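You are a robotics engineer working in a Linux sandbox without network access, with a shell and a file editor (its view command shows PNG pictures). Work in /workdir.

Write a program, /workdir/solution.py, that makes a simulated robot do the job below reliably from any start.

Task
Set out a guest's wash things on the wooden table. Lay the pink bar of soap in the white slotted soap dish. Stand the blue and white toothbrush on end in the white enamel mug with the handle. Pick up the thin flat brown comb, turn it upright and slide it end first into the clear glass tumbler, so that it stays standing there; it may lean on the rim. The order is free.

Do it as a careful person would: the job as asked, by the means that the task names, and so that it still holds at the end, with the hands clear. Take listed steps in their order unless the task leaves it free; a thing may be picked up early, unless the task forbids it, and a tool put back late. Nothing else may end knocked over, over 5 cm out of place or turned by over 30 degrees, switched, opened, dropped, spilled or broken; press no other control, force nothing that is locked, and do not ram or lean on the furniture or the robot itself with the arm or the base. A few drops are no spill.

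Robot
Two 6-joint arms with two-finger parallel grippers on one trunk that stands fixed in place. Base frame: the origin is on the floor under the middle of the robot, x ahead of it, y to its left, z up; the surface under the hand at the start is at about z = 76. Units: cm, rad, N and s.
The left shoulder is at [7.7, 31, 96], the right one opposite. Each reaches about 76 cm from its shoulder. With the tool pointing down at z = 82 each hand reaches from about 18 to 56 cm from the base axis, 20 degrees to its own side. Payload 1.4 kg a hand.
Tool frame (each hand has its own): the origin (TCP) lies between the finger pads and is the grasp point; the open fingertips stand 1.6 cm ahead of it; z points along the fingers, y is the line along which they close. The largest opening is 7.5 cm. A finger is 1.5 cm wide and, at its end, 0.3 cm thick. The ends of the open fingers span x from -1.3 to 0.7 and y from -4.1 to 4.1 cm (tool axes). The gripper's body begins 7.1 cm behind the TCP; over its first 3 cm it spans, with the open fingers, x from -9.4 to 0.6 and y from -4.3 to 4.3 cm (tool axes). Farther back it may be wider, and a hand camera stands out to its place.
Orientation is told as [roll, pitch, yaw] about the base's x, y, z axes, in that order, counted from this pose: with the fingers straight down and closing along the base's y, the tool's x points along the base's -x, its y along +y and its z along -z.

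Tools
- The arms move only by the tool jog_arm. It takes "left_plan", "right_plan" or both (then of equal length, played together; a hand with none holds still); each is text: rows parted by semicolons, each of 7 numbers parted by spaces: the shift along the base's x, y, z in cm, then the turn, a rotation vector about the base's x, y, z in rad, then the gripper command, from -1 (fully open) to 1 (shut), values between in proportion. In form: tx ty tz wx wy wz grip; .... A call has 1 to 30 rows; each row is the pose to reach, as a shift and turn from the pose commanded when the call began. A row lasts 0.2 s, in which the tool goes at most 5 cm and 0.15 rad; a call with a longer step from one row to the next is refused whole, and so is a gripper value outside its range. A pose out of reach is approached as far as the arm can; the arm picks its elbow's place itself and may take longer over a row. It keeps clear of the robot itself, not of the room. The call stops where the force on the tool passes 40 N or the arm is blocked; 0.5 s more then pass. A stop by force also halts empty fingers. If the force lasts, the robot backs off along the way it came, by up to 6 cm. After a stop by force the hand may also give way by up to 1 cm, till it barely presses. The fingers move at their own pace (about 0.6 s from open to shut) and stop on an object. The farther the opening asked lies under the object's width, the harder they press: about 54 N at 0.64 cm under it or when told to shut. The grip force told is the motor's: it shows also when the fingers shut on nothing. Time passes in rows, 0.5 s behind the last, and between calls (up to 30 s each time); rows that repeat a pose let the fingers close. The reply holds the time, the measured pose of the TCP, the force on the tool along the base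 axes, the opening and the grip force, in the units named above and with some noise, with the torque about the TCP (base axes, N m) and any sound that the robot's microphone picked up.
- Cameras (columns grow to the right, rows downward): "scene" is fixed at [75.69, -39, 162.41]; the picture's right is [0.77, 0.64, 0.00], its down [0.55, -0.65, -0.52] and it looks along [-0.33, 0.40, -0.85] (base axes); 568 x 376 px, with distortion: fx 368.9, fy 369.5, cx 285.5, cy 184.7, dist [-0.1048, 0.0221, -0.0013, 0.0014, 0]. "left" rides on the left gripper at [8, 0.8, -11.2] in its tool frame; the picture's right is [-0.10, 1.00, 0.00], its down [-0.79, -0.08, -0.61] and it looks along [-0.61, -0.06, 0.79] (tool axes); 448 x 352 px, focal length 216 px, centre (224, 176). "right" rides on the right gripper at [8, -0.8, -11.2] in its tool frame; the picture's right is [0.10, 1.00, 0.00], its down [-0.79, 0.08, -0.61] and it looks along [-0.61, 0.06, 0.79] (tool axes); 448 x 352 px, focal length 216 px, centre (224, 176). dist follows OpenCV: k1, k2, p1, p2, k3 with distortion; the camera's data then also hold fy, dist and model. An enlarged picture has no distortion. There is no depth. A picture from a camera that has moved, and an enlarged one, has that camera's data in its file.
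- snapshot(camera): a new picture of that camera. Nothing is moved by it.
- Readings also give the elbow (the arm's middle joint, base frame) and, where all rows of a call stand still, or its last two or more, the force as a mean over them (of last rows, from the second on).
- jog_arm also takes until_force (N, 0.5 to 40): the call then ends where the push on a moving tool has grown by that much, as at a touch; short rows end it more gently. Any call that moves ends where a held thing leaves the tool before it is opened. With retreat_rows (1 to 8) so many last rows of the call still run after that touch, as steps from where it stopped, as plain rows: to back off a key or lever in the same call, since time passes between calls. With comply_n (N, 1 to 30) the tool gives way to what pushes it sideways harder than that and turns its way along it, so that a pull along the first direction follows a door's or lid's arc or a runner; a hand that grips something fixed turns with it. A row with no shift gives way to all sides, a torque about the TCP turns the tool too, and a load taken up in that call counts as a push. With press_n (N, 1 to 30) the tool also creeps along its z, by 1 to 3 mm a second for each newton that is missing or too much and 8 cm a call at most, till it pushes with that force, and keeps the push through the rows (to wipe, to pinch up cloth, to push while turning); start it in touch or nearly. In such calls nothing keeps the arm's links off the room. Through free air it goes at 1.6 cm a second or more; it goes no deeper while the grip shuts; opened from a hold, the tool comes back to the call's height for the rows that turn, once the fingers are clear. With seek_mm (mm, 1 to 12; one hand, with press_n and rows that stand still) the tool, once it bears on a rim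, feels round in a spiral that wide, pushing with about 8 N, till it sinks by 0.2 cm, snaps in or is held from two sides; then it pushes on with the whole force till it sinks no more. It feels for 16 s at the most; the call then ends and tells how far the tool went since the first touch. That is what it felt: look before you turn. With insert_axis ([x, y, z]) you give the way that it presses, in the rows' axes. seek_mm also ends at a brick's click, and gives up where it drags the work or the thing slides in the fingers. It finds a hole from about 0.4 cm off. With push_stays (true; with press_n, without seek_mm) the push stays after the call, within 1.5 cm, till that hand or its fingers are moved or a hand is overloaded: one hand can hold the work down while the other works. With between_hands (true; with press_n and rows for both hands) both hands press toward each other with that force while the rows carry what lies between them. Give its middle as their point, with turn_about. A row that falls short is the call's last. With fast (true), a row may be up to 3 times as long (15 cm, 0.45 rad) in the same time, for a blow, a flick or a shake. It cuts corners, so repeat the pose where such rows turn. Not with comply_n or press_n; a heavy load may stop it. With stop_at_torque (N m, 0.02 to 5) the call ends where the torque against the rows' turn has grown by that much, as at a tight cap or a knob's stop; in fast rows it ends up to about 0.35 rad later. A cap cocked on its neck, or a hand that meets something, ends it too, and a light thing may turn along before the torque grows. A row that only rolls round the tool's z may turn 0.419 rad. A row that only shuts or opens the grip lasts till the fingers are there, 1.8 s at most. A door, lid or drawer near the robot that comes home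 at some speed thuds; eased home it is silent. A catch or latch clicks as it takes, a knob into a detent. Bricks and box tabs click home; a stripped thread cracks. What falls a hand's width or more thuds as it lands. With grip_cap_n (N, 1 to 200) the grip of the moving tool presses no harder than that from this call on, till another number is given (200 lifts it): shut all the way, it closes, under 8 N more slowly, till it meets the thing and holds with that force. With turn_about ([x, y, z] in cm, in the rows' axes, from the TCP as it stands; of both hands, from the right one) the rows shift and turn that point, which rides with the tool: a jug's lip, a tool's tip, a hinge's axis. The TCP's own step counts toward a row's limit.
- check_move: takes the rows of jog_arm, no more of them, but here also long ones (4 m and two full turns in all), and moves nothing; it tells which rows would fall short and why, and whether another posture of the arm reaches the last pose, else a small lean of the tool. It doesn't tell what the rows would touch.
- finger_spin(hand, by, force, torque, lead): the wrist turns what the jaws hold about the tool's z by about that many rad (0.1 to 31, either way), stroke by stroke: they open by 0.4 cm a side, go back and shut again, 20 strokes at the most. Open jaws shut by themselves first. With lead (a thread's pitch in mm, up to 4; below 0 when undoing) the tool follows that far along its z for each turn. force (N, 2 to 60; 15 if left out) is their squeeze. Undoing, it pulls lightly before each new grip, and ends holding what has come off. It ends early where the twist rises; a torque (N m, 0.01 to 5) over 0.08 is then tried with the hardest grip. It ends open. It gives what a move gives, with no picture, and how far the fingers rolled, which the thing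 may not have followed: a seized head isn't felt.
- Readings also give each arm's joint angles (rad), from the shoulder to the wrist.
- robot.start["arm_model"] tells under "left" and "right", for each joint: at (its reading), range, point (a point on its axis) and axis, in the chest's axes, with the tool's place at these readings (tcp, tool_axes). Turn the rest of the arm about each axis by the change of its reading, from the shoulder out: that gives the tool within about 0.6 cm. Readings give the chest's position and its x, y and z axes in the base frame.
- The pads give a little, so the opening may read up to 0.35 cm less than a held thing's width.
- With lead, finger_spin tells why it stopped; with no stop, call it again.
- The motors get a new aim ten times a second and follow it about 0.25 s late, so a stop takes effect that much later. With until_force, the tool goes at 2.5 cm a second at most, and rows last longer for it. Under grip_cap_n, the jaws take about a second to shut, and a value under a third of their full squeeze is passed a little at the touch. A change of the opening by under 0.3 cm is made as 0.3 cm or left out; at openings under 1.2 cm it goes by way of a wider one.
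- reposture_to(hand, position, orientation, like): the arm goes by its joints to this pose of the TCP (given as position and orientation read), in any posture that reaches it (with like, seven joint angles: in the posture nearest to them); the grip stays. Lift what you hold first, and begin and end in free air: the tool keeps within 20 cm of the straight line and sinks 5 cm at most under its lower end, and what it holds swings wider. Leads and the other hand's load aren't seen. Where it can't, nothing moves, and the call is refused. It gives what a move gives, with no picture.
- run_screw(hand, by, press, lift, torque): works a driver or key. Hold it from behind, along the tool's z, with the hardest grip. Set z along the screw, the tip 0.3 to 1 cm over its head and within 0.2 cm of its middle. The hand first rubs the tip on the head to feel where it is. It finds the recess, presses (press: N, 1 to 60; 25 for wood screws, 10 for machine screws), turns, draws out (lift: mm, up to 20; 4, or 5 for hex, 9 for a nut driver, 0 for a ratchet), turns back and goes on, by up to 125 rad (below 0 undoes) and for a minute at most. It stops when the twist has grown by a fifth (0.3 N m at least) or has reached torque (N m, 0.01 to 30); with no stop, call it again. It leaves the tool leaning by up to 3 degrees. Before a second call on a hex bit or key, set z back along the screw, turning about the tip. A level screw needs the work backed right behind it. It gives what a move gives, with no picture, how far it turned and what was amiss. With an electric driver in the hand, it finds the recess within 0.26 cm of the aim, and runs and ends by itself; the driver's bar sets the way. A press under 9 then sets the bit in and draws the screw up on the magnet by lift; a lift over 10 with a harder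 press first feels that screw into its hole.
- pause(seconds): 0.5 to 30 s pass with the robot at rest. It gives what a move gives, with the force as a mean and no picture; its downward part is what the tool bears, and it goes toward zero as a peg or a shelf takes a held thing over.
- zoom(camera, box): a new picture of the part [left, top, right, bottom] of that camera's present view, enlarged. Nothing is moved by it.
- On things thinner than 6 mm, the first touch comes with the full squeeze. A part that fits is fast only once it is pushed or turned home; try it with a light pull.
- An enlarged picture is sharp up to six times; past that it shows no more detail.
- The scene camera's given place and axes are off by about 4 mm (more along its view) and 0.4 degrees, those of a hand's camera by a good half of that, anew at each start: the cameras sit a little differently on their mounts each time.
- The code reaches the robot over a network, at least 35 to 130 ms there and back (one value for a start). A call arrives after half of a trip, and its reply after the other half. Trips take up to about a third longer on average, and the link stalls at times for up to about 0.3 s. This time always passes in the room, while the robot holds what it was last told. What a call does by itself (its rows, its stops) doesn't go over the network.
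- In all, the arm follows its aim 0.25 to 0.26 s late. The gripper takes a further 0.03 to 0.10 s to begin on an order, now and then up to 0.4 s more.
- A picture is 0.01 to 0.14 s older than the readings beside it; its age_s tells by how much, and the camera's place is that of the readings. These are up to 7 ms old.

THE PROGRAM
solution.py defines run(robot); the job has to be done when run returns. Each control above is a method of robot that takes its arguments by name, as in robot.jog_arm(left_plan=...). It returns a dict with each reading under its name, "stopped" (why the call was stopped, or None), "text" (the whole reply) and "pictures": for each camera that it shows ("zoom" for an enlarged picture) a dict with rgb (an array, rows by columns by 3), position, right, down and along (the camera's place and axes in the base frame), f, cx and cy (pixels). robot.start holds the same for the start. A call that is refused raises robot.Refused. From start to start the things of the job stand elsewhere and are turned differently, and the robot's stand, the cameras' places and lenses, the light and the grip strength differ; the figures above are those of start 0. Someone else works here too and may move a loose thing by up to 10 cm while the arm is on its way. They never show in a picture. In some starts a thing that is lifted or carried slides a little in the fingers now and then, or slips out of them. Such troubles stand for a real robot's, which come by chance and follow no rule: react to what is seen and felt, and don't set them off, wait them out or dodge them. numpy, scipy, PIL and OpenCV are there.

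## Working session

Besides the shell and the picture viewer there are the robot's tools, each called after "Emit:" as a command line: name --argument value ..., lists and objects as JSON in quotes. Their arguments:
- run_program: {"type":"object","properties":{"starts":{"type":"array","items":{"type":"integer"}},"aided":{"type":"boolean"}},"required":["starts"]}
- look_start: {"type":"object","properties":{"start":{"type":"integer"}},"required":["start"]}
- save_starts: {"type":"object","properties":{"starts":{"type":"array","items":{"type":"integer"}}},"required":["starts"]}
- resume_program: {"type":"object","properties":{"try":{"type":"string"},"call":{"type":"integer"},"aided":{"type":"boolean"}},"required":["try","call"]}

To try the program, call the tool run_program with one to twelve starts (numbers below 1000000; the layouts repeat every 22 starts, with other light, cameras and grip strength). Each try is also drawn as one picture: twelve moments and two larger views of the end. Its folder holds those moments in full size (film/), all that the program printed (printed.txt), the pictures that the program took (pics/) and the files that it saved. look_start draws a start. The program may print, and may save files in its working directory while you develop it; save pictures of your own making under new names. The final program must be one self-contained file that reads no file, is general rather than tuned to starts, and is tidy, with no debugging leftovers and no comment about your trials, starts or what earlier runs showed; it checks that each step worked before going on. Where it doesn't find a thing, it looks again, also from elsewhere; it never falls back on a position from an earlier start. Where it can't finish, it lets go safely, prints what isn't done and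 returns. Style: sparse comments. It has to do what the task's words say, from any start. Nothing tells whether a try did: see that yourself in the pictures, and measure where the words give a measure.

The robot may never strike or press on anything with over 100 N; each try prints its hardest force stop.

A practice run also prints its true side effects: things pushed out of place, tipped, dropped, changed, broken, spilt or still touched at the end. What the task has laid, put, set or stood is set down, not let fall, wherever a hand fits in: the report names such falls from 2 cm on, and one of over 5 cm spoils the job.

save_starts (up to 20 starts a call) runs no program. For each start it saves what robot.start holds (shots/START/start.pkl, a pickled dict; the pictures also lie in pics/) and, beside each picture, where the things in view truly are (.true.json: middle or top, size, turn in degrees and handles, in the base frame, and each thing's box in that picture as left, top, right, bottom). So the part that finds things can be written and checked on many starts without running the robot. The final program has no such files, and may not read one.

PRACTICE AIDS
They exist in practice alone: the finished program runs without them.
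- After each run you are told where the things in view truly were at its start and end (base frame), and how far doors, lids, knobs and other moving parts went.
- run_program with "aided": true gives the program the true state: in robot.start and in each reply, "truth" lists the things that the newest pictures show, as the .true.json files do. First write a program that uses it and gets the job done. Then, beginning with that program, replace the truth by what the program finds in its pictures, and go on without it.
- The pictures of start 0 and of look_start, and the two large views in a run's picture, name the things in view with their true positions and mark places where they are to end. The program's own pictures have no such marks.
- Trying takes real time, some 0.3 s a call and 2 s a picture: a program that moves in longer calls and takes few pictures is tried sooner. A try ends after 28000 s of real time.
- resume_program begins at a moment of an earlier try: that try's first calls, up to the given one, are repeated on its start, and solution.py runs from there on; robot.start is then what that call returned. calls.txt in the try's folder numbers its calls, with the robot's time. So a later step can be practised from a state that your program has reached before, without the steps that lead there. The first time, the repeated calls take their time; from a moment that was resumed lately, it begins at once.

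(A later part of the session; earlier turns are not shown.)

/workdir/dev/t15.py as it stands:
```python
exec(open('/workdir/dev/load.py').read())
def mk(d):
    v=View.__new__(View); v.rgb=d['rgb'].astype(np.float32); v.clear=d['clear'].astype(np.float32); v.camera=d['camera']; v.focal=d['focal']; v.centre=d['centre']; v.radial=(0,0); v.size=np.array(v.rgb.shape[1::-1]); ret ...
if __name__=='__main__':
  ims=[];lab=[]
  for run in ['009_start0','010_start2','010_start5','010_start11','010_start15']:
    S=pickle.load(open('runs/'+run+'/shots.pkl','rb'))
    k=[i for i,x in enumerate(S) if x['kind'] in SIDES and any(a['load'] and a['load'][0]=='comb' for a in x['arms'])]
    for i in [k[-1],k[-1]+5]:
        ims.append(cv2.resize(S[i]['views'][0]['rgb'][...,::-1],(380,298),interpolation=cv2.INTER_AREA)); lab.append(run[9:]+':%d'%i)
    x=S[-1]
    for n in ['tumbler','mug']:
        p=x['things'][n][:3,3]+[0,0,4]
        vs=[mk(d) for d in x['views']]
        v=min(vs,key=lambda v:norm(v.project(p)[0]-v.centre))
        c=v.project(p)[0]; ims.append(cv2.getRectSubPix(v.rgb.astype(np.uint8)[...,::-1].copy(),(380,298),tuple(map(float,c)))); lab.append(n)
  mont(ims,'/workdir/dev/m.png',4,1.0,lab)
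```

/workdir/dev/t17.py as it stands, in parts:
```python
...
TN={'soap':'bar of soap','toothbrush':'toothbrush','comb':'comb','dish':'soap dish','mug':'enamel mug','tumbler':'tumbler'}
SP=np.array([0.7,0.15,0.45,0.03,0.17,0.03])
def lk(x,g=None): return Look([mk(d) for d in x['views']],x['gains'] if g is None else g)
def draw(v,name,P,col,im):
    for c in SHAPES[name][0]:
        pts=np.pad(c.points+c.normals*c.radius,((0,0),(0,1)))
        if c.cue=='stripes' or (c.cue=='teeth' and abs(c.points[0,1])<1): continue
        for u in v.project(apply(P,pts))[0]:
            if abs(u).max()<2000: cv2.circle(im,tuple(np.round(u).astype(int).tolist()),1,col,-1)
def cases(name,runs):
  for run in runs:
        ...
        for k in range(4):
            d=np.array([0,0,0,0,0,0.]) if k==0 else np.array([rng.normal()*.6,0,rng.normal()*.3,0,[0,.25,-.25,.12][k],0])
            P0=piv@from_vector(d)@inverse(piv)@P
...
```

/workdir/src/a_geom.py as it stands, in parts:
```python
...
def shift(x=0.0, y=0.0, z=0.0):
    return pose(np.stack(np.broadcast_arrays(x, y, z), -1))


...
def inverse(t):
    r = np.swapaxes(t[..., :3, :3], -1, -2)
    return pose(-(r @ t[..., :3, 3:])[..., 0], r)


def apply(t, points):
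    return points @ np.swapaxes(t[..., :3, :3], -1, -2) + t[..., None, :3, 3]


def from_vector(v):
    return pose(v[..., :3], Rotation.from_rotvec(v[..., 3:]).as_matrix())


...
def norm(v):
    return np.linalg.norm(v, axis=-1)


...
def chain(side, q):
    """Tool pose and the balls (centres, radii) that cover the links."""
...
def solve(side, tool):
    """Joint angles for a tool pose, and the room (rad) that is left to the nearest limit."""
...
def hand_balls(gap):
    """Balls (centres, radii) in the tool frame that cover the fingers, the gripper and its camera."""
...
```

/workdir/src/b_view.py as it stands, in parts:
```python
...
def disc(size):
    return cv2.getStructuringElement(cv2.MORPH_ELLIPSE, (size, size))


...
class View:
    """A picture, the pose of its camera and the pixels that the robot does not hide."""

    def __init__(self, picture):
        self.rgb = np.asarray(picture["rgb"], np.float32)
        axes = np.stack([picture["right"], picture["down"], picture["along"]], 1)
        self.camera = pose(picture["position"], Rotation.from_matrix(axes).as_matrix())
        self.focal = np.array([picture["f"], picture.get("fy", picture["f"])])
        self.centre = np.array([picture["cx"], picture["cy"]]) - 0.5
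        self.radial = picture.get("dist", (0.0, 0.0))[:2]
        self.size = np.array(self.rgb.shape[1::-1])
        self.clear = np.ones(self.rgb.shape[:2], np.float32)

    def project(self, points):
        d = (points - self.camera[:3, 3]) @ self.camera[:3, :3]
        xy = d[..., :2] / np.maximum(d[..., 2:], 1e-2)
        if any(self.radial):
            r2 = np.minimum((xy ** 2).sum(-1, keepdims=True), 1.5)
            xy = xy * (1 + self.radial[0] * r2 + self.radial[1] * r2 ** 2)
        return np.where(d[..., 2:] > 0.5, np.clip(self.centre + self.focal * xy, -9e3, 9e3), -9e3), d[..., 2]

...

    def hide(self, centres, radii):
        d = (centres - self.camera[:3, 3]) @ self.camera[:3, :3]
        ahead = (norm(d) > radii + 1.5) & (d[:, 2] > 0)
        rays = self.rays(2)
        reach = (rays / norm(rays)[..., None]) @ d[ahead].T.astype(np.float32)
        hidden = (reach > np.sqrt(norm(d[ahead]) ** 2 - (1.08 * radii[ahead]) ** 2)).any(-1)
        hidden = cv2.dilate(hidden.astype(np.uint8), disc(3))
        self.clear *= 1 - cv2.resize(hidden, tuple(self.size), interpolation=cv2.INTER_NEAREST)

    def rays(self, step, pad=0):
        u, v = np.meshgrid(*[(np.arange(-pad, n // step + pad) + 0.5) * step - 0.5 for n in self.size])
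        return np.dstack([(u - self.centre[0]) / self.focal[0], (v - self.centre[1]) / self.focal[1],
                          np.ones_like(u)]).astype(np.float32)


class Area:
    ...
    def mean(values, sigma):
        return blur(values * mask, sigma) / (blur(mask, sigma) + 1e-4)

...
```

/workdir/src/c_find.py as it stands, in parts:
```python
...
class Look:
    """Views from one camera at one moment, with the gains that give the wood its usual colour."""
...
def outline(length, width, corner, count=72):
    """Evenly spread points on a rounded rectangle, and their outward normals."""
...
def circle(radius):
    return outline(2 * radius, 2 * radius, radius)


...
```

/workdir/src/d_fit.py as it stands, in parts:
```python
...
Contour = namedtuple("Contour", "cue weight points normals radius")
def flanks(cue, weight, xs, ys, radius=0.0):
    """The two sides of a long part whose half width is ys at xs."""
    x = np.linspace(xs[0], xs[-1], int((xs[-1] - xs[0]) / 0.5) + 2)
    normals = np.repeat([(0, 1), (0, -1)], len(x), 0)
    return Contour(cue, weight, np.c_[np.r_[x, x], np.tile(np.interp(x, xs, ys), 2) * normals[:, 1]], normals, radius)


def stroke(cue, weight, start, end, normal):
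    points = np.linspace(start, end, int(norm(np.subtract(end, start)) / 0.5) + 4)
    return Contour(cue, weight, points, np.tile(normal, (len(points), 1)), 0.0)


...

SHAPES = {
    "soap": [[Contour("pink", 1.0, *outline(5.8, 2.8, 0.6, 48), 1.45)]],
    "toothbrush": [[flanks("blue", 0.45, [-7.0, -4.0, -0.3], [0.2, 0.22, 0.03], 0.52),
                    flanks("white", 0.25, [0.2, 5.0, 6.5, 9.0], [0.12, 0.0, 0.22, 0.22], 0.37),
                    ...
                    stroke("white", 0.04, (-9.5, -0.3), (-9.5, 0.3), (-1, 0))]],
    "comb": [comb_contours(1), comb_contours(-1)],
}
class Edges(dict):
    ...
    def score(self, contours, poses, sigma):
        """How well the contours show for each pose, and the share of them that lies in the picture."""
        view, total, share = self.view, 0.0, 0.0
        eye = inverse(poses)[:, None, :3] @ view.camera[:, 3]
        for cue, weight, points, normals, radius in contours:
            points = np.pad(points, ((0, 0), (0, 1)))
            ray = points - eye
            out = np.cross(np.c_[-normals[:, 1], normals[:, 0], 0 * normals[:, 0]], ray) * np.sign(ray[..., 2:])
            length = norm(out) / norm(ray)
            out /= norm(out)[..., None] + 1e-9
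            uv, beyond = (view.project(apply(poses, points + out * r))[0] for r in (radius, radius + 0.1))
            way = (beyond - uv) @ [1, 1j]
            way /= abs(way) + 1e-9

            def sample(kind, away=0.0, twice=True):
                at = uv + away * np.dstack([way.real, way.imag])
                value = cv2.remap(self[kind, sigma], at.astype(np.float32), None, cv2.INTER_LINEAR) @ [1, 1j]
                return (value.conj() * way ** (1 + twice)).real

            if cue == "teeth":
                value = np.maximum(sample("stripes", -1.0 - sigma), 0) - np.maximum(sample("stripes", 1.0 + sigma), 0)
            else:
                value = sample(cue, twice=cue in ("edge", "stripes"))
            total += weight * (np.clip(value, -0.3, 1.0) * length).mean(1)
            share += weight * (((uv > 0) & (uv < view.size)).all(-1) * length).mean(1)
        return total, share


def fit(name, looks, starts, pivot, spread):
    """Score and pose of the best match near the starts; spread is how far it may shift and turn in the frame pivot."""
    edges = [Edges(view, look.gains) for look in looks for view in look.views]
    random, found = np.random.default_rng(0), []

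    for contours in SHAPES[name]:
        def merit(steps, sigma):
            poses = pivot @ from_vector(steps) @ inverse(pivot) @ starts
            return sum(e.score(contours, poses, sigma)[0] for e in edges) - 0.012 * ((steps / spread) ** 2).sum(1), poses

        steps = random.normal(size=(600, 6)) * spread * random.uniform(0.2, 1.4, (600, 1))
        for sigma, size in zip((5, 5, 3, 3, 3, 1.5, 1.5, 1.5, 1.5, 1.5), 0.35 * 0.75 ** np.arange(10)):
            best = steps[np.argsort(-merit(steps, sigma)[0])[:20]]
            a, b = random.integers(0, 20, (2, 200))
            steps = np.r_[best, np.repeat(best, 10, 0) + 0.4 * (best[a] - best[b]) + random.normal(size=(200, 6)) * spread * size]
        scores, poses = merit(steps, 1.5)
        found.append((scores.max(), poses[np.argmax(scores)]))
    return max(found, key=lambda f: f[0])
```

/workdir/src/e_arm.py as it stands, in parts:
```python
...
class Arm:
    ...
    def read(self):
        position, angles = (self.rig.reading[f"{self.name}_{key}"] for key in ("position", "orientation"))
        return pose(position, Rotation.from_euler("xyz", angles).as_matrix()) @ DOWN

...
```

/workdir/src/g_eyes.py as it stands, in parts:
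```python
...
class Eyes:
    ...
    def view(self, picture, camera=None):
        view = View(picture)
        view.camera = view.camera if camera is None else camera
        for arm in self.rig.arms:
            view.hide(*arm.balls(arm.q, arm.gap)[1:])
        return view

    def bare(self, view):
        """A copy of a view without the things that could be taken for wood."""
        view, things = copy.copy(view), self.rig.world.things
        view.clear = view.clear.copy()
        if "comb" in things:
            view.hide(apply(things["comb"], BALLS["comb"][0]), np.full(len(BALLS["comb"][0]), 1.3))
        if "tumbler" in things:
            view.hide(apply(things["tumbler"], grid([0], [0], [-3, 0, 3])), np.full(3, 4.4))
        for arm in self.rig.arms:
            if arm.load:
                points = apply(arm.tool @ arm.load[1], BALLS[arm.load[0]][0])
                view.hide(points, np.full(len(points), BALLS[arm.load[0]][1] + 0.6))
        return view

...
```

View /workdir/dev/m.png

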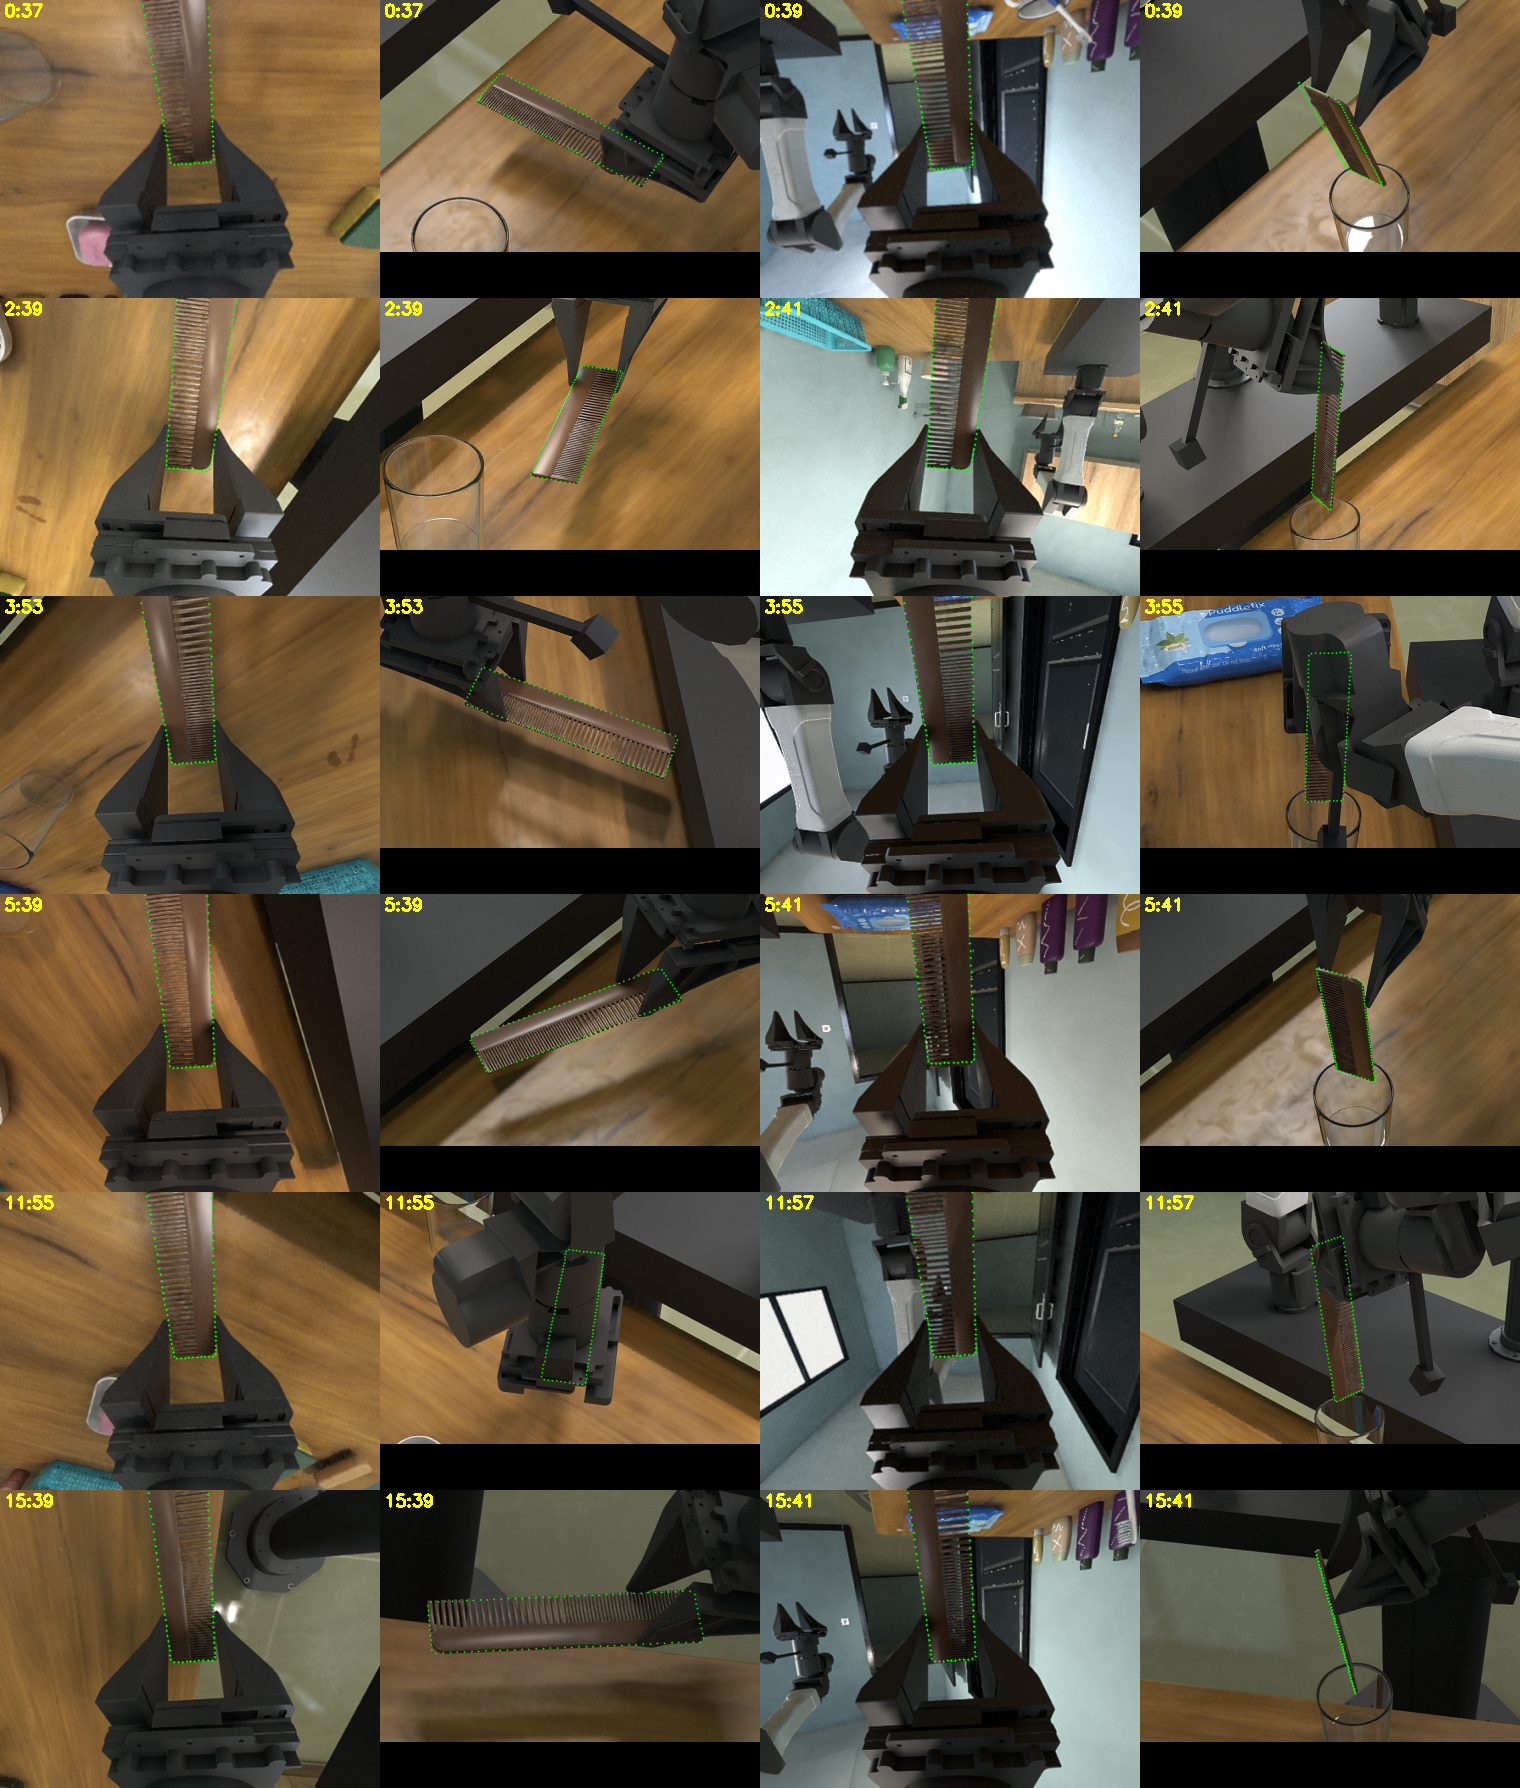

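```bash
cd /workdir && python - <<'E'
import re
p='src/b_view.py'; s=open(p).read()
s=s.replace('''    """A picture, the pose of its camera and the pixels that the robot does not hide."""''','''    """A picture, the pose of its camera, the pixels that the robot does not hide and how far each one sees."""''')
s=s.replace('''        self.clear = np.ones(self.rgb.shape[:2], np.float32)

''','''        self.clear = np.ones(self.rgb.shape[:2], np.float32)
        self.sight = 999 * self.clear

''')
old=s[s.index('    def hide(self'):s.index('    def rays(self')]
new='''    def hide(self, centres, radii):
        d = (centres - self.camera[:3, 3]) @ self.camera[:3, :3]
        ahead = (norm(d) > radii + 1.5) & (d[:, 2] > 0)
        d, radii, rays = d[ahead].astype(np.float32), radii[ahead], self.rays(2)
        hit = (rays / norm(rays)[..., None]) @ d.T > np.sqrt(norm(d) ** 2 - (1.08 * radii) ** 2)
        hidden = cv2.dilate(hit.any(-1).astype(np.uint8), disc(3))
        sight = np.where(hit & (radii > 1.65), d[:, 2], np.float32(999)).min(-1, initial=999)
        self.clear = self.clear * (1 - cv2.resize(hidden, tuple(self.size), interpolation=cv2.INTER_NEAREST))
        self.sight = np.minimum(self.sight, cv2.resize(sight, tuple(self.size), interpolation=cv2.INTER_NEAREST))

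'''
s=s.replace(old,new); open(p,'w').write(s)
p='src/g_eyes.py'; s=open(p).read()
s=s.replace("        view.clear = view.clear.copy()\n",""); open(p,'w').write(s)
p='src/d_fit.py'; s=open(p).read()
s=s.replace('''            uv, beyond = (view.project(apply(poses, points + out * r))[0] for r in (radius, radius + 0.1))
''','''            (uv, depth), (beyond, _) = (view.project(apply(poses, points + out * r)) for r in (radius, radius + 0.1))
            length *= cv2.remap(view.sight, uv.astype(np.float32), None, cv2.INTER_NEAREST) > depth
''')
s=s.replace('''            share += weight * (((uv > 0) & (uv < view.size)).all(-1) * length).mean(1)
        return total, share''','''            share += weight * length.mean(1)
        return total / (share + 0.1), share''')
s=s.replace('''        def merit(steps, sigma):
            poses = pivot @ from_vector(steps) @ inverse(pivot) @ starts
            return sum(e.score(contours, poses, sigma)[0] for e in edges) - 0.012 * ((steps / spread) ** 2).sum(1), poses
''','''        weights = [e.score(contours, starts[None], 3)[1][0] for e in edges]

        def merit(steps, sigma):
            poses = pivot @ from_vector(steps) @ inverse(pivot) @ starts
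            return sum(w * e.score(contours, poses, sigma)[0] for w, e in zip(weights, edges)) - 0.006 * ((steps / spread) ** 2).sum(1), poses
''')
s=s.replace("zip((5, 5, 3, 3, 3, 1.5, 1.5, 1.5, 1.5, 1.5), 0.35 * 0.75 ** np.arange(10))","zip((5, 5, 3, 3, 3, 1.5, 1.5, 1.5, 0.8, 0.8, 0.8, 0.8), 0.35 * 0.77 ** np.arange(12))").replace("merit(steps, 1.5)","merit(steps, 0.8)")
open(p,'w').write(s)
p='dev/t17.py'; s=open(p).read()
s=s.replace("def lk(x,g=None): return Look([mk(d) for d in x['views']],x['gains'] if g is None else g)",'''def lk(x,g=None):
    vs=[mk(d) for d in x['views']]
    for v in vs:
        v.sight=999*np.ones_like(v.clear); c=v.clear
        for side,a in zip((1.,-1.),x['arms']):
            t,l,r=chain(side,solve(side,a['tool'])[0]); h,hr=hand_balls(a['gap']); v.hide(np.r_[l,apply(a['tool'],h)],np.r_[r,hr])
        v.clear=c
    return Look(vs,x['gains'] if g is None else g)''').replace("SP=np.array([0.7,0.15,0.45,0.03,0.17,0.03])","SP=np.array([0.7,0.12,0.25,0.025,0.2,0.025])").replace("rng.normal()*.3","rng.normal()*.15")
open(p,'w').write(s)
E
R="runs/009_start0 runs/010_start2 runs/010_start3 runs/010_start5 runs/010_start11 runs/010_start15"; python dev/t17.py comb $R;  python dev/t17.py soap $R; cp dev/m.png dev/m2.png; python dev/t17.py toothbrush $R
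```

```text
start0 37  | 0.33 d=[-0.3 -0.1  0.2] ang +3 +3 -4 -4 | 0.76 d=[ 0.1 -0.  -0. ] ang +0 +0 -0 -0  tilt err nom -0 fit -0 0.6s
start0 39  | 0.38 d=[-0.1 -0.1 -0.1] ang -5 +1 -5 -5 | 0.50 d=[-0.6 -0.1  0. ] ang +0 +0 +0 +1  tilt err nom +1 fit +1 0.6s
start2 39  | 0.45 d=[-0.2 -0.1  0.3] ang +2 +4 +1 +2 | 0.84 d=[ 0.2 -0.1 -0. ] ang -1 -1 -1 -1  tilt err nom -0 fit -1 0.7s
start2 41  | 0.45 d=[-0.2 -0.2  0.3] ang +1 +1 -4 +1 | 0.65 d=[ 0.4 -0.2 -0.2] ang +0 +0 +0 +0  tilt err nom -0 fit -1 0.7s
start3 53  | 0.50 d=[-0.1 -0.   0. ] ang +4 +4 +1 +1 | 0.98 d=[ 0.3 -0.  -0.2] ang +1 +1 +1 +1  tilt err nom -0 fit +1 0.7s
start3 55  | 0.43 d=[-0.1 -0.   0. ] ang +3 +3 +3 +3 | 0.51 d=[-0.1 -0.  -0. ] ang +3 +3 +4 +1  tilt err nom -0 fit -3 0.7s
start5 39  | 0.45 d=[-0.7 -0.1  0. ] ang +3 +3 -2 -1 | 0.99 d=[-0.   0.  -0.4] ang -0 -1 -0 -0  tilt err nom -1 fit -1 0.6s
start5 41  | 0.35 d=[ 0.  -0.1 -0.2] ang -2 +3 -1 +1 | 0.52 d=[ 0.6  0.  -0.5] ang -2 -2 -2 -2  tilt err nom -1 fit +1 0.7s
start11 55  | 0.45 d=[-0.2 -0.1  0.2] ang +2 +2 +3 +3 | 0.45 d=[-0.2 -0.1  0.2] ang +2 +3 -4 +2  tilt err nom -0 fit +2 0.7s
start11 57  | 0.40 d=[-0.1 -0.   0.3] ang +2 +2 +2 +2 | 0.69 d=[ 0.4 -0.  -0. ] ang -1 +2 +1 +1  tilt err nom +0 fit +1 0.7s
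start15 39  | 0.36 d=[-0.2  0.  -0.1] ang -1 -1 -0 -2 | 0.92 d=[-0.2 -0.   0. ] ang -1 -1 -1 -1  tilt err nom -0 fit -1 0.7s
start15 41  | 0.32 d=[-0.1 -0.  -0.1] ang -2 -1 -2 -1 | 0.50 d=[-0.2 -0.   0.1] ang -1 -1 -1 -1  tilt err nom -1 fit -0 0.7s
start0 13  | 0.29 d=[ 0.  -0.1 -0.1] ang -1 -1 +0 -0 | 0.63 d=[ 0.1 -0.1 -0.2] ang +0 +0 +0 +0  tilt err nom -1 fit -0 0.1s
start0 15  | 0.18 d=[ 0.6 -0.   0. ] ang +9 +10 +8 +10 | 0.35 d=[0.5 0.2 0.1] ang +8 +8 -3 +9  tilt err nom -3 fit +6 0.1s
start2 13  | 0.23 d=[-0.1 -0.  -0. ] ang -5 -3 -3 -5 | 0.44 d=[ 0.3 -0.1 -0.2] ang +2 +1 -6 -2  tilt err nom -0 fit +2 0.1s
start2 15  | 0.28 d=[ 0.2  0.  -0. ] ang -2 -1 -1 -1 | 0.52 d=[ 0.4  0.  -0.3] ang -0 +3 -3 -0  tilt err nom -1 fit -1 0.1s
start3 15  | 0.25 d=[-0.1  0.  -0.2] ang +5 +20 +6 +19 | 0.56 d=[ 0.   0.  -0.5] ang +6 +6 +6 +6  tilt err nom +2 fit +7 0.1s
start3 17  | 0.28 d=[ 0.2 -0.1 -0.3] ang +5 +20 +5 +6 | 0.32 d=[-0.  -0.1  0. ] ang +4 +4 +4 +4  tilt err nom -1 fit +3 0.1s
start5 13  | 0.31 d=[-0.3 -0.1  0.4] ang -5 -4 -6 -2 | 0.54 d=[-0.1  0.2  0.1] ang -2 -2 -2 -2  tilt err nom +1 fit -1 0.1s
start5 15  | 0.31 d=[-0.3 -0.2  0.3] ang -4 -4 -4 -4 | 0.60 d=[-0.2  0.1 -0. ] ang -2 -2 -2 -2  tilt err nom -14 fit -13 0.1s
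start11 17  | 0.33 d=[-0.3 -0.1  0.1] ang -4 -3 -5 -3 | 0.55 d=[-0.2 -0.1 -0.1] ang -2 -2 -3 -2  tilt err nom -11 fit -11 0.1s
start11 19  | 0.26 d=[ 0.1 -0.   0. ] ang +1 +1 +1 +1 | 0.42 d=[ 0.  -0.   0.1] ang +1 +0 +0 +0  tilt err nom -11 fit -10 0.1s
start15 13  | 0.26 d=[ 0.2 -0.1 -0.1] ang +0 +24 -2 +23 | 0.58 d=[ 0.2 -0.1 -0.1] ang +0 +0 +0 +0  tilt err nom -1 fit -1 0.1s
start15 15  | 0.20 d=[ 0.3 -0.2 -0.1] ang -2 +27 -2 -2 | 0.25 d=[0.6 0.  0.1] ang +28 +28 -3 +28  tilt err nom -7 fit +6 0.1s
start0 25  | 0.52 d=[-0.2 -0.1  0.1] ang -3 +1 -3 +1 | 1.06 d=[-0.1 -0.1 -0.1] ang -1 -1 -2 -1  tilt err nom -0 fit -0 0.3s
start0 27  | 0.51 d=[-0.1 -0.1 -0.2] ang -12 -11 -12 -12 | 0.53 d=[-0.1 -0.1  0.1] ang +2 +2 -10 +2  tilt err nom +0 fit -2 0.3s
start2 26  | 0.58 d=[ 0.  0. -0.] ang -3 -2 -4 -4 | 0.62 d=[-0.1  0.   0.2] ang -4 +1 -4 -4  tilt err nom -0 fit +2 0.3s
start2 28  | 0.44 d=[ 0.4 -0.1 -0.4] ang -8 -14 -16 -15 | 0.70 d=[ 0.3 -0.1 -0.1] ang -2 -2 -2 -2  tilt err nom -3 fit -1 0.3s
start3 28  | 0.54 d=[-0.1  0.1 -0.2] ang +7 +7 -1 +7 | 0.78 d=[-0.1  0.1  0.1] ang -2 -2 -2 -2  tilt err nom -10 fit -8 0.3s
start3 30  | 0.52 d=[-0.1  0.  -0.2] ang +7 +7 -0 +7 | 0.82 d=[ 0.1  0.  -0.3] ang -3 -3 -3 -3  tilt err nom -9 fit -6 0.3s
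start3 40  | 0.59 d=[-0.1 -0.1  0. ] ang -0 +4 -4 +0 | 0.61 d=[-0.1 -0.1  0.1] ang -3 -1 -4 -0  tilt err nom -0 fit +2 0.3s
start3 42  | 0.52 d=[ 0.2 -0.1 -0.6] ang -7 +7 -8 -7 | 0.90 d=[-0.  -0.1  0. ] ang +1 +1 +1 +1  tilt err nom +0 fit -1 0.2s
start5 26  | 0.35 d=[ 0.3 -0.1 -0.2] ang -0 +0 -0 -0 | 0.82 d=[ 0.3 -0.  -0. ] ang -3 -3 -0 -0  tilt err nom -1 fit +1 0.2s
start5 28  | 0.28 d=[-0.1  0.1 -0.1] ang +0 -2 +0 +0 | 0.52 d=[-0.3  0.1  0.2] ang -0 -0 -0 -0  tilt err nom -0 fit -0 0.2s
start11 30  | 0.43 d=[ 0.1 -0.1  0.1] ang -0 -0 -1 -0 | 0.67 d=[ 0.1 -0.1  0.1] ang -1 -0 -1 -0  tilt err nom -0 fit -1 0.2s
start11 32  | 0.45 d=[-0.1  0.  -0.1] ang -1 -1 -6 -1 | 0.73 d=[-0.1  0.  -0.1] ang -2 -2 -2 -2  tilt err nom -1 fit +1 0.3s
start11 42  | 0.58 d=[0.1 0.1 0.1] ang +1 +1 +1 +1 | 1.03 d=[0.1 0.1 0.1] ang +1 +1 +1 +1  tilt err nom +0 fit +2 0.3s
start11 44  | 0.51 d=[ 0.1  0.1 -0.1] ang -4 -4 -5 -4 | 0.93 d=[ 0.2  0.1 -0.3] ang -2 -2 -2 -0  tilt err nom +1 fit +3 0.2s
start15 26  | 0.48 d=[-0.3  0.  -0.1] ang -3 +7 -3 +7 | 1.00 d=[ 0.  -0.  -0.1] ang +0 -0 -0 +0  tilt err nom -2 fit -1 0.3s
start15 28  | 0.41 d=[-0.1  0.   0.1] ang +6 +7 -19 +5 | 0.51 d=[-0.  -0.  -0.4] ang -4 -4 -4 -4  tilt err nom +0 fit +4 0.3s
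```

View /workdir/dev/m2.png

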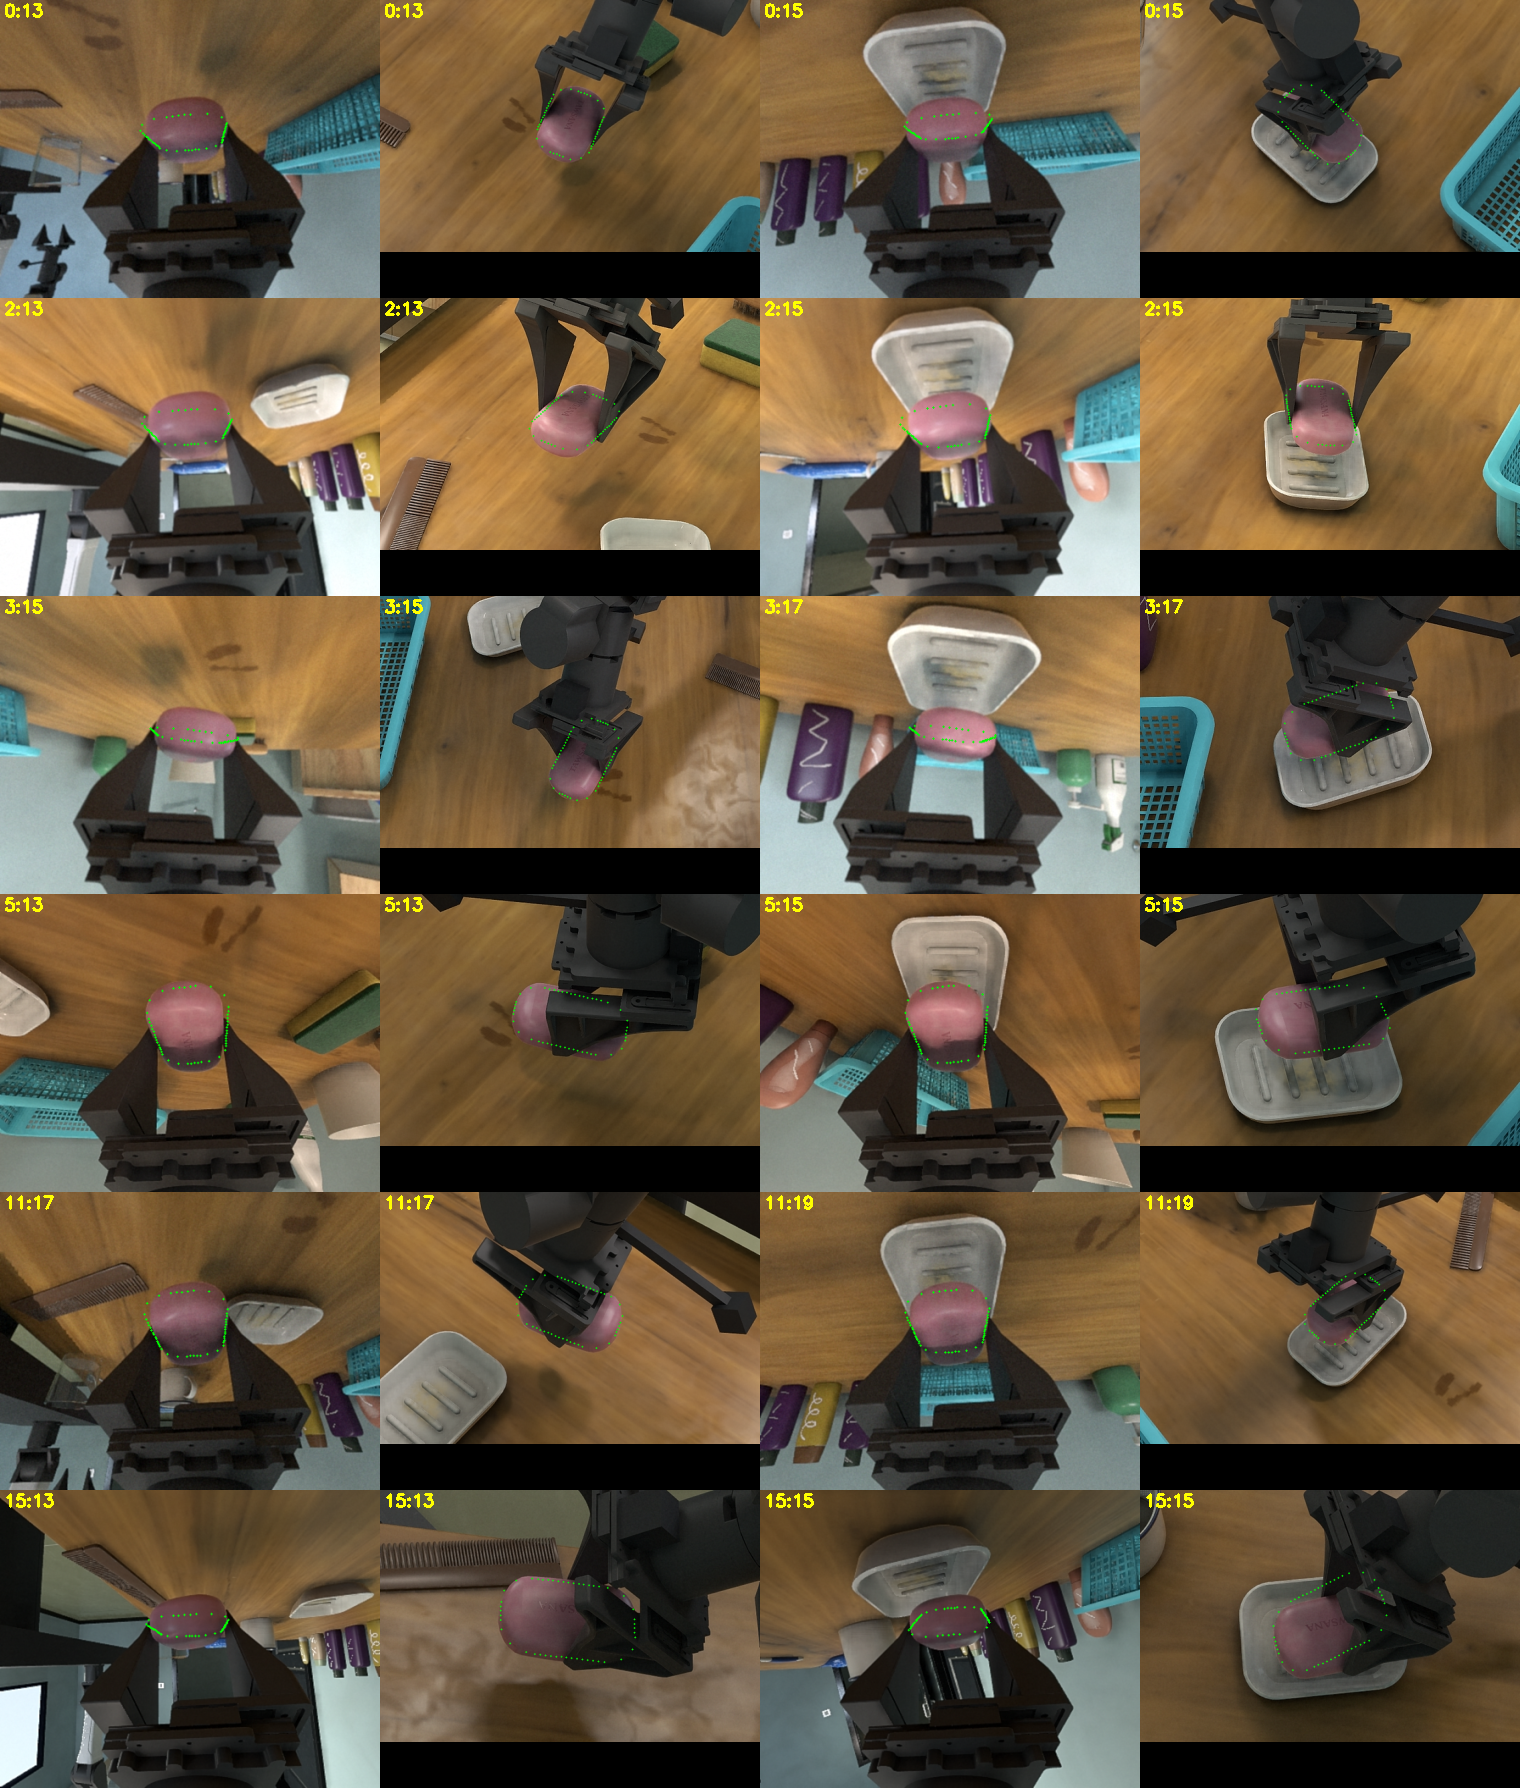

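```bash
cd /workdir && cat > dev/t18.py <<'E'
import sys; a=sys.argv; sys.argv=['x']; exec(open('/workdir/dev/t17.py').read()); sys.argv=a
rows=[]
for run,i,x,y,a,g in cases('toothbrush',sys.argv[1:]):
    P=a['tool']@a['load'][1]; piv=a['tool']@shift(z=1.0)
    l=lk(x,g); s,Q=fit('toothbrush',[l,lk(y)],P,piv,SP); v=l.views[0]
    G=np.stack(np.meshgrid(np.arange(-10.5,10.5,1/35),np.arange(-1.4,1.4,1/35)),-1); G=np.dstack([G,0*G[...,0]])
    im=np.clip(v.sample(v.rgb,G@P[:3,:3].T+P[:3,3])*1.2,0,255).astype(np.uint8)[...,::-1].copy()
    for c in SHAPES['toothbrush'][0]:
        for u in (c.points+c.normals*c.radius+[10.5,1.4])*35: cv2.circle(im,tuple(np.round(u).astype(int).tolist()),1,(0,255,0),-1)
    z=a['load'][1][:3,2]; cv2.putText(im,'%s:%d %.0f'%(run[14:],i,np.degrees(np.arctan2(z[0],-z[2]))),(3,14),0,0.5,(0,255,255))
    rows.append(im)
h=len(rows)//2
cv2.imwrite('dev/m.png',np.hstack([np.vstack(rows[0:2*h:2]),np.vstack(rows[1:2*h:2])]))
E
R="runs/009_start0 runs/010_start2 runs/010_start3 runs/010_start5 runs/010_start11 runs/010_start15"; python dev/t18.py $R
```

```text
(no output)
```

View /workdir/dev/m.png

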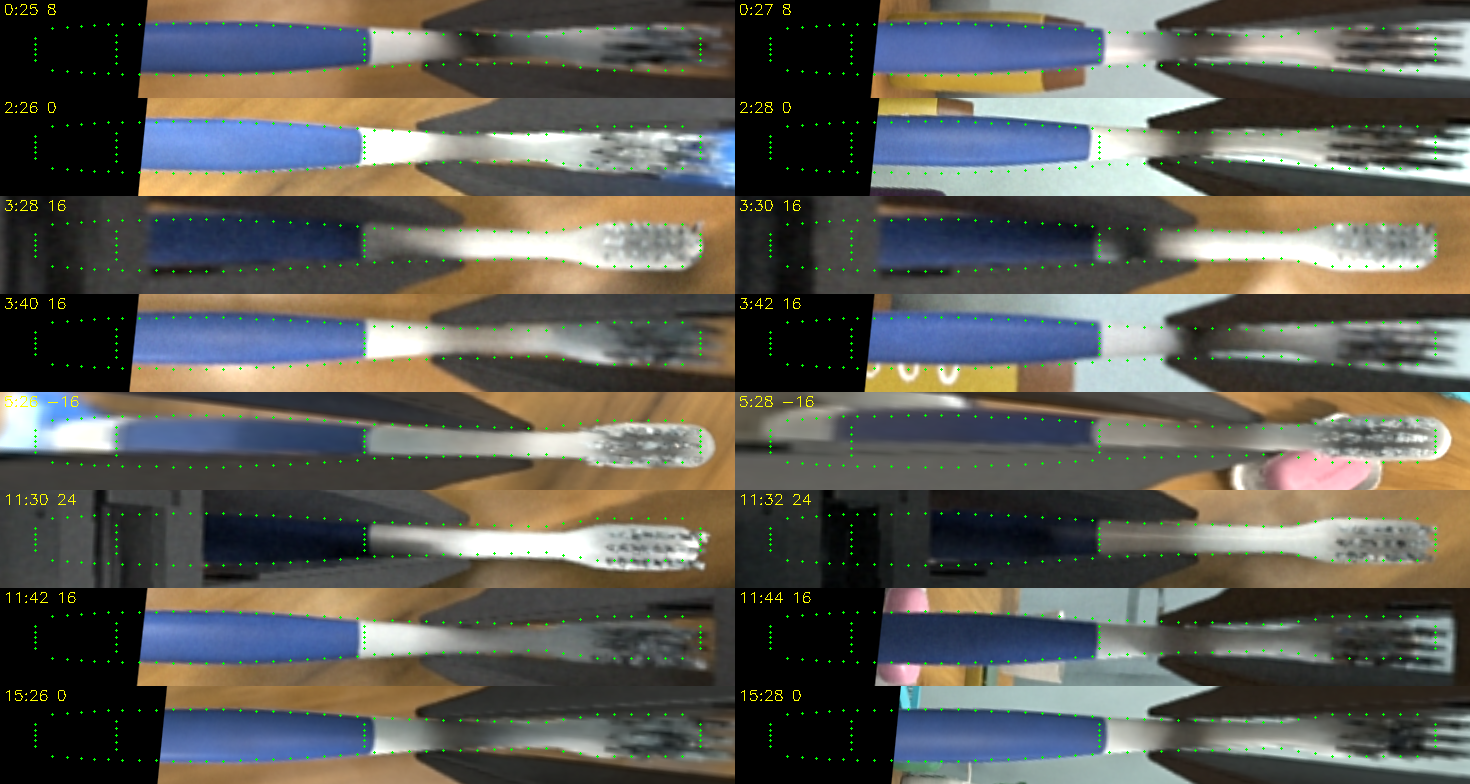

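```bash
cd /workdir && python - <<'E'
p='src/d_fit.py'; s=open(p).read()
old=s[s.index('    "toothbrush": [[flanks'):s.index('    "comb": [comb_contours')]
new='''    "toothbrush": [[flanks("blue", 0.2, *HANDLE), flanks("edge", 0.35, *HANDLE),
                    flanks("white", 0.1, *NECK), flanks("edge", 0.15, *NECK),
                    flanks("white", 0.06, [-9.0, -7.4], [0.1, 0.2], 0.5),
                    stroke("blue", 0.1, (-0.1, -0.3), (-0.1, 0.3), (1, 0)),
                    stroke("blue", 0.05, (-7.2, -0.4), (-7.2, 0.4), (-1, 0)),
                    stroke("white", 0.04, (-9.5, -0.3), (-9.5, 0.3), (-1, 0))]],
'''
s=s.replace(old,new).replace('SHAPES = {','''HANDLE = [-7.0, -4.5, -2.5, -0.3], [0.2, 0.23, 0.17, 0.02], 0.52
NECK = [0.2, 5.0, 6.5, 9.0], [0.12, 0.0, 0.24, 0.24], 0.37
SHAPES = {''')
s=s.replace('Contour("pink", 1.0, *outline(5.8, 2.8, 0.6, 48), 1.45)]','Contour(cue, 0.5, *outline(5.8, 2.8, 0.6, 48), 1.45) for cue in ("pink", "edge")]')
open(p,'w').write(s)
E
R="runs/009_start0 runs/010_start2 runs/010_start3 runs/010_start5 runs/010_start11 runs/010_start15"; python dev/t17.py toothbrush $R; python dev/t17.py soap $R
```

```text
start0 25  | 0.61 d=[-0.2 -0.1  0.1] ang -2 +0 -4 -0 | 1.25 d=[-0.1 -0.1 -0.1] ang -1 -1 -2 -1  tilt err nom -0 fit -0 0.4s
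start0 27  | 0.56 d=[-0.1 -0.1 -0.1] ang -2 -2 -2 -2 | 0.59 d=[-0.1 -0.1  0.1] ang +2 +2 +2 +3  tilt err nom +0 fit -2 0.4s
start2 26  | 0.61 d=[0.1 0.  0. ] ang +0 -2 -1 +2 | 0.62 d=[0.1 0.  0. ] ang +0 +1 +2 +1  tilt err nom -0 fit -0 0.4s
start2 28  | 0.57 d=[ 0.2 -0.1  0. ] ang -4 -4 -6 -7 | 0.86 d=[ 0.3 -0.1 -0.1] ang -2 -2 -2 -2  tilt err nom -3 fit -1 0.4s
start3 28  | 0.50 d=[-0.2  0.1 -0.2] ang +7 +7 -12 +7 | 0.83 d=[-0.1  0.1  0.1] ang -2 -2 -2 -2  tilt err nom -10 fit -9 0.4s
start3 30  | 0.48 d=[-0.3  0.  -0.1] ang +7 +7 -1 +7 | 0.76 d=[ 0.1  0.  -0.2] ang -4 -4 -8 -4  tilt err nom -9 fit -5 0.4s
start3 40  | 0.67 d=[-0.  -0.1 -0. ] ang -0 +4 +0 +0 | 0.67 d=[-0.  -0.1 -0. ] ang -0 +1 -0 +0  tilt err nom -0 fit -1 0.4s
start3 42  | 0.59 d=[-0.  -0.1 -0. ] ang +2 +3 +1 +2 | 1.05 d=[-0.  -0.1  0. ] ang +1 +1 +1 +1  tilt err nom +0 fit -1 0.3s
start5 26  | 0.34 d=[-0.  -0.1  0.1] ang +0 +0 +0 +1 | 0.89 d=[ 0.3 -0.  -0. ] ang -3 -3 -3 -3  tilt err nom -1 fit +2 0.3s
start5 28  | 0.29 d=[-0.1  0.1 -0. ] ang +0 -0 +0 +0 | 0.56 d=[-0.2  0.2  0.1] ang +0 -0 -0 -0  tilt err nom -0 fit -0 0.3s
start11 30  | 0.43 d=[ 0.1 -0.1  0.1] ang -1 +21 -3 +5 | 0.73 d=[ 0.  -0.1  0.2] ang -1 -1 -1 -1  tilt err nom -0 fit -1 0.4s
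start11 32  | 0.43 d=[-0.1  0.  -0. ] ang -1 -1 -8 -1 | 0.77 d=[-0.1  0.1 -0. ] ang -2 -2 -2 -2  tilt err nom -1 fit +1 0.4s
start11 42  | 0.66 d=[0.1 0.1 0.1] ang +2 +2 -3 -2 | 1.15 d=[0.1 0.1 0.1] ang +1 +1 +1 +1  tilt err nom +0 fit +2 0.4s
start11 44  | 0.58 d=[ 0.1  0.1 -0.1] ang -5 -4 -1 -2 | 1.03 d=[ 0.1  0.1 -0.1] ang -1 -0 +1 +2  tilt err nom +1 fit +2 0.4s
start15 26  | 0.55 d=[-0.2  0.  -0. ] ang +3 +4 +2 +4 | 1.12 d=[ 0.  -0.  -0.2] ang -0 -0 -0 +0  tilt err nom -2 fit -2 0.4s
start15 28  | 0.52 d=[-0.1 -0.  -0.1] ang +2 +3 +5 +2 | 0.61 d=[-0.  -0.1 -0.2] ang +1 +2 -4 +2  tilt err nom +0 fit -1 0.4s
start0 13  | 0.24 d=[-0.  -0.1 -0.1] ang -1 -1 -0 -1 | 0.52 d=[ 0.1 -0.2 -0.2] ang +0 +1 -0 +0  tilt err nom -1 fit -1 0.2s
start0 15  | 0.17 d=[ 0.7  0.  -0. ] ang +11 +11 +10 +11 | 0.35 d=[ 0.2 -0.1 -0.2] ang -1 -1 -1 +7  tilt err nom -3 fit -3 0.3s
start2 13  | 0.23 d=[-0.1  0.  -0.1] ang -5 +13 -5 -5 | 0.46 d=[ 0.3 -0.  -0.1] ang +2 +2 -6 +2  tilt err nom -0 fit +2 0.2s
start2 15  | 0.22 d=[ 0.2  0.  -0.1] ang -2 -2 -2 -2 | 0.44 d=[ 0.4  0.  -0.3] ang -0 +3 -2 +3  tilt err nom -1 fit -1 0.2s
start3 15  | 0.22 d=[-0.2  0.  -0.1] ang +4 +20 +5 +20 | 0.46 d=[ 0.   0.  -0.5] ang +5 +5 +6 +5  tilt err nom +2 fit +7 0.2s
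start3 17  | 0.24 d=[ 0.  -0.1 -0.1] ang +4 +4 +4 +5 | 0.33 d=[-0. -0. -0.] ang +4 +4 -3 +4  tilt err nom -1 fit +3 0.2s
start5 13  | 0.34 d=[-0.2 -0.1  0.3] ang -4 -4 -5 -3 | 0.51 d=[-0.1  0.1 -0. ] ang -2 -2 -2 -2  tilt err nom +1 fit -0 0.2s
start5 15  | 0.30 d=[-0.3 -0.1  0.2] ang -4 -4 -4 -4 | 0.57 d=[-0.1  0.1 -0.1] ang -2 -1 -2 -2  tilt err nom -14 fit -13 0.3s
start11 17  | 0.30 d=[-0.3 -0.1  0.2] ang -5 -4 -5 -5 | 0.47 d=[-0.2 -0.1 -0.1] ang -3 -3 -3 -3  tilt err nom -11 fit -10 0.2s
start11 19  | 0.28 d=[-0.1  0.   0.2] ang -3 -3 -5 -3 | 0.44 d=[-0.1  0.   0.1] ang -3 -2 -3 -2  tilt err nom -11 fit -8 0.2s
start15 13  | 0.21 d=[ 0.2 -0.  -0.1] ang -0 +24 -2 +24 | 0.52 d=[ 0.2 -0.1 -0.1] ang -0 -0 -0 -0  tilt err nom -1 fit -0 0.2s
start15 15  | 0.21 d=[ 0.4 -0.1 -0.2] ang -1 +22 -1 -1 | 0.29 d=[ 0.3 -0.1 -0.2] ang -1 +22 -3 +22  tilt err nom -7 fit -6 0.2s
```

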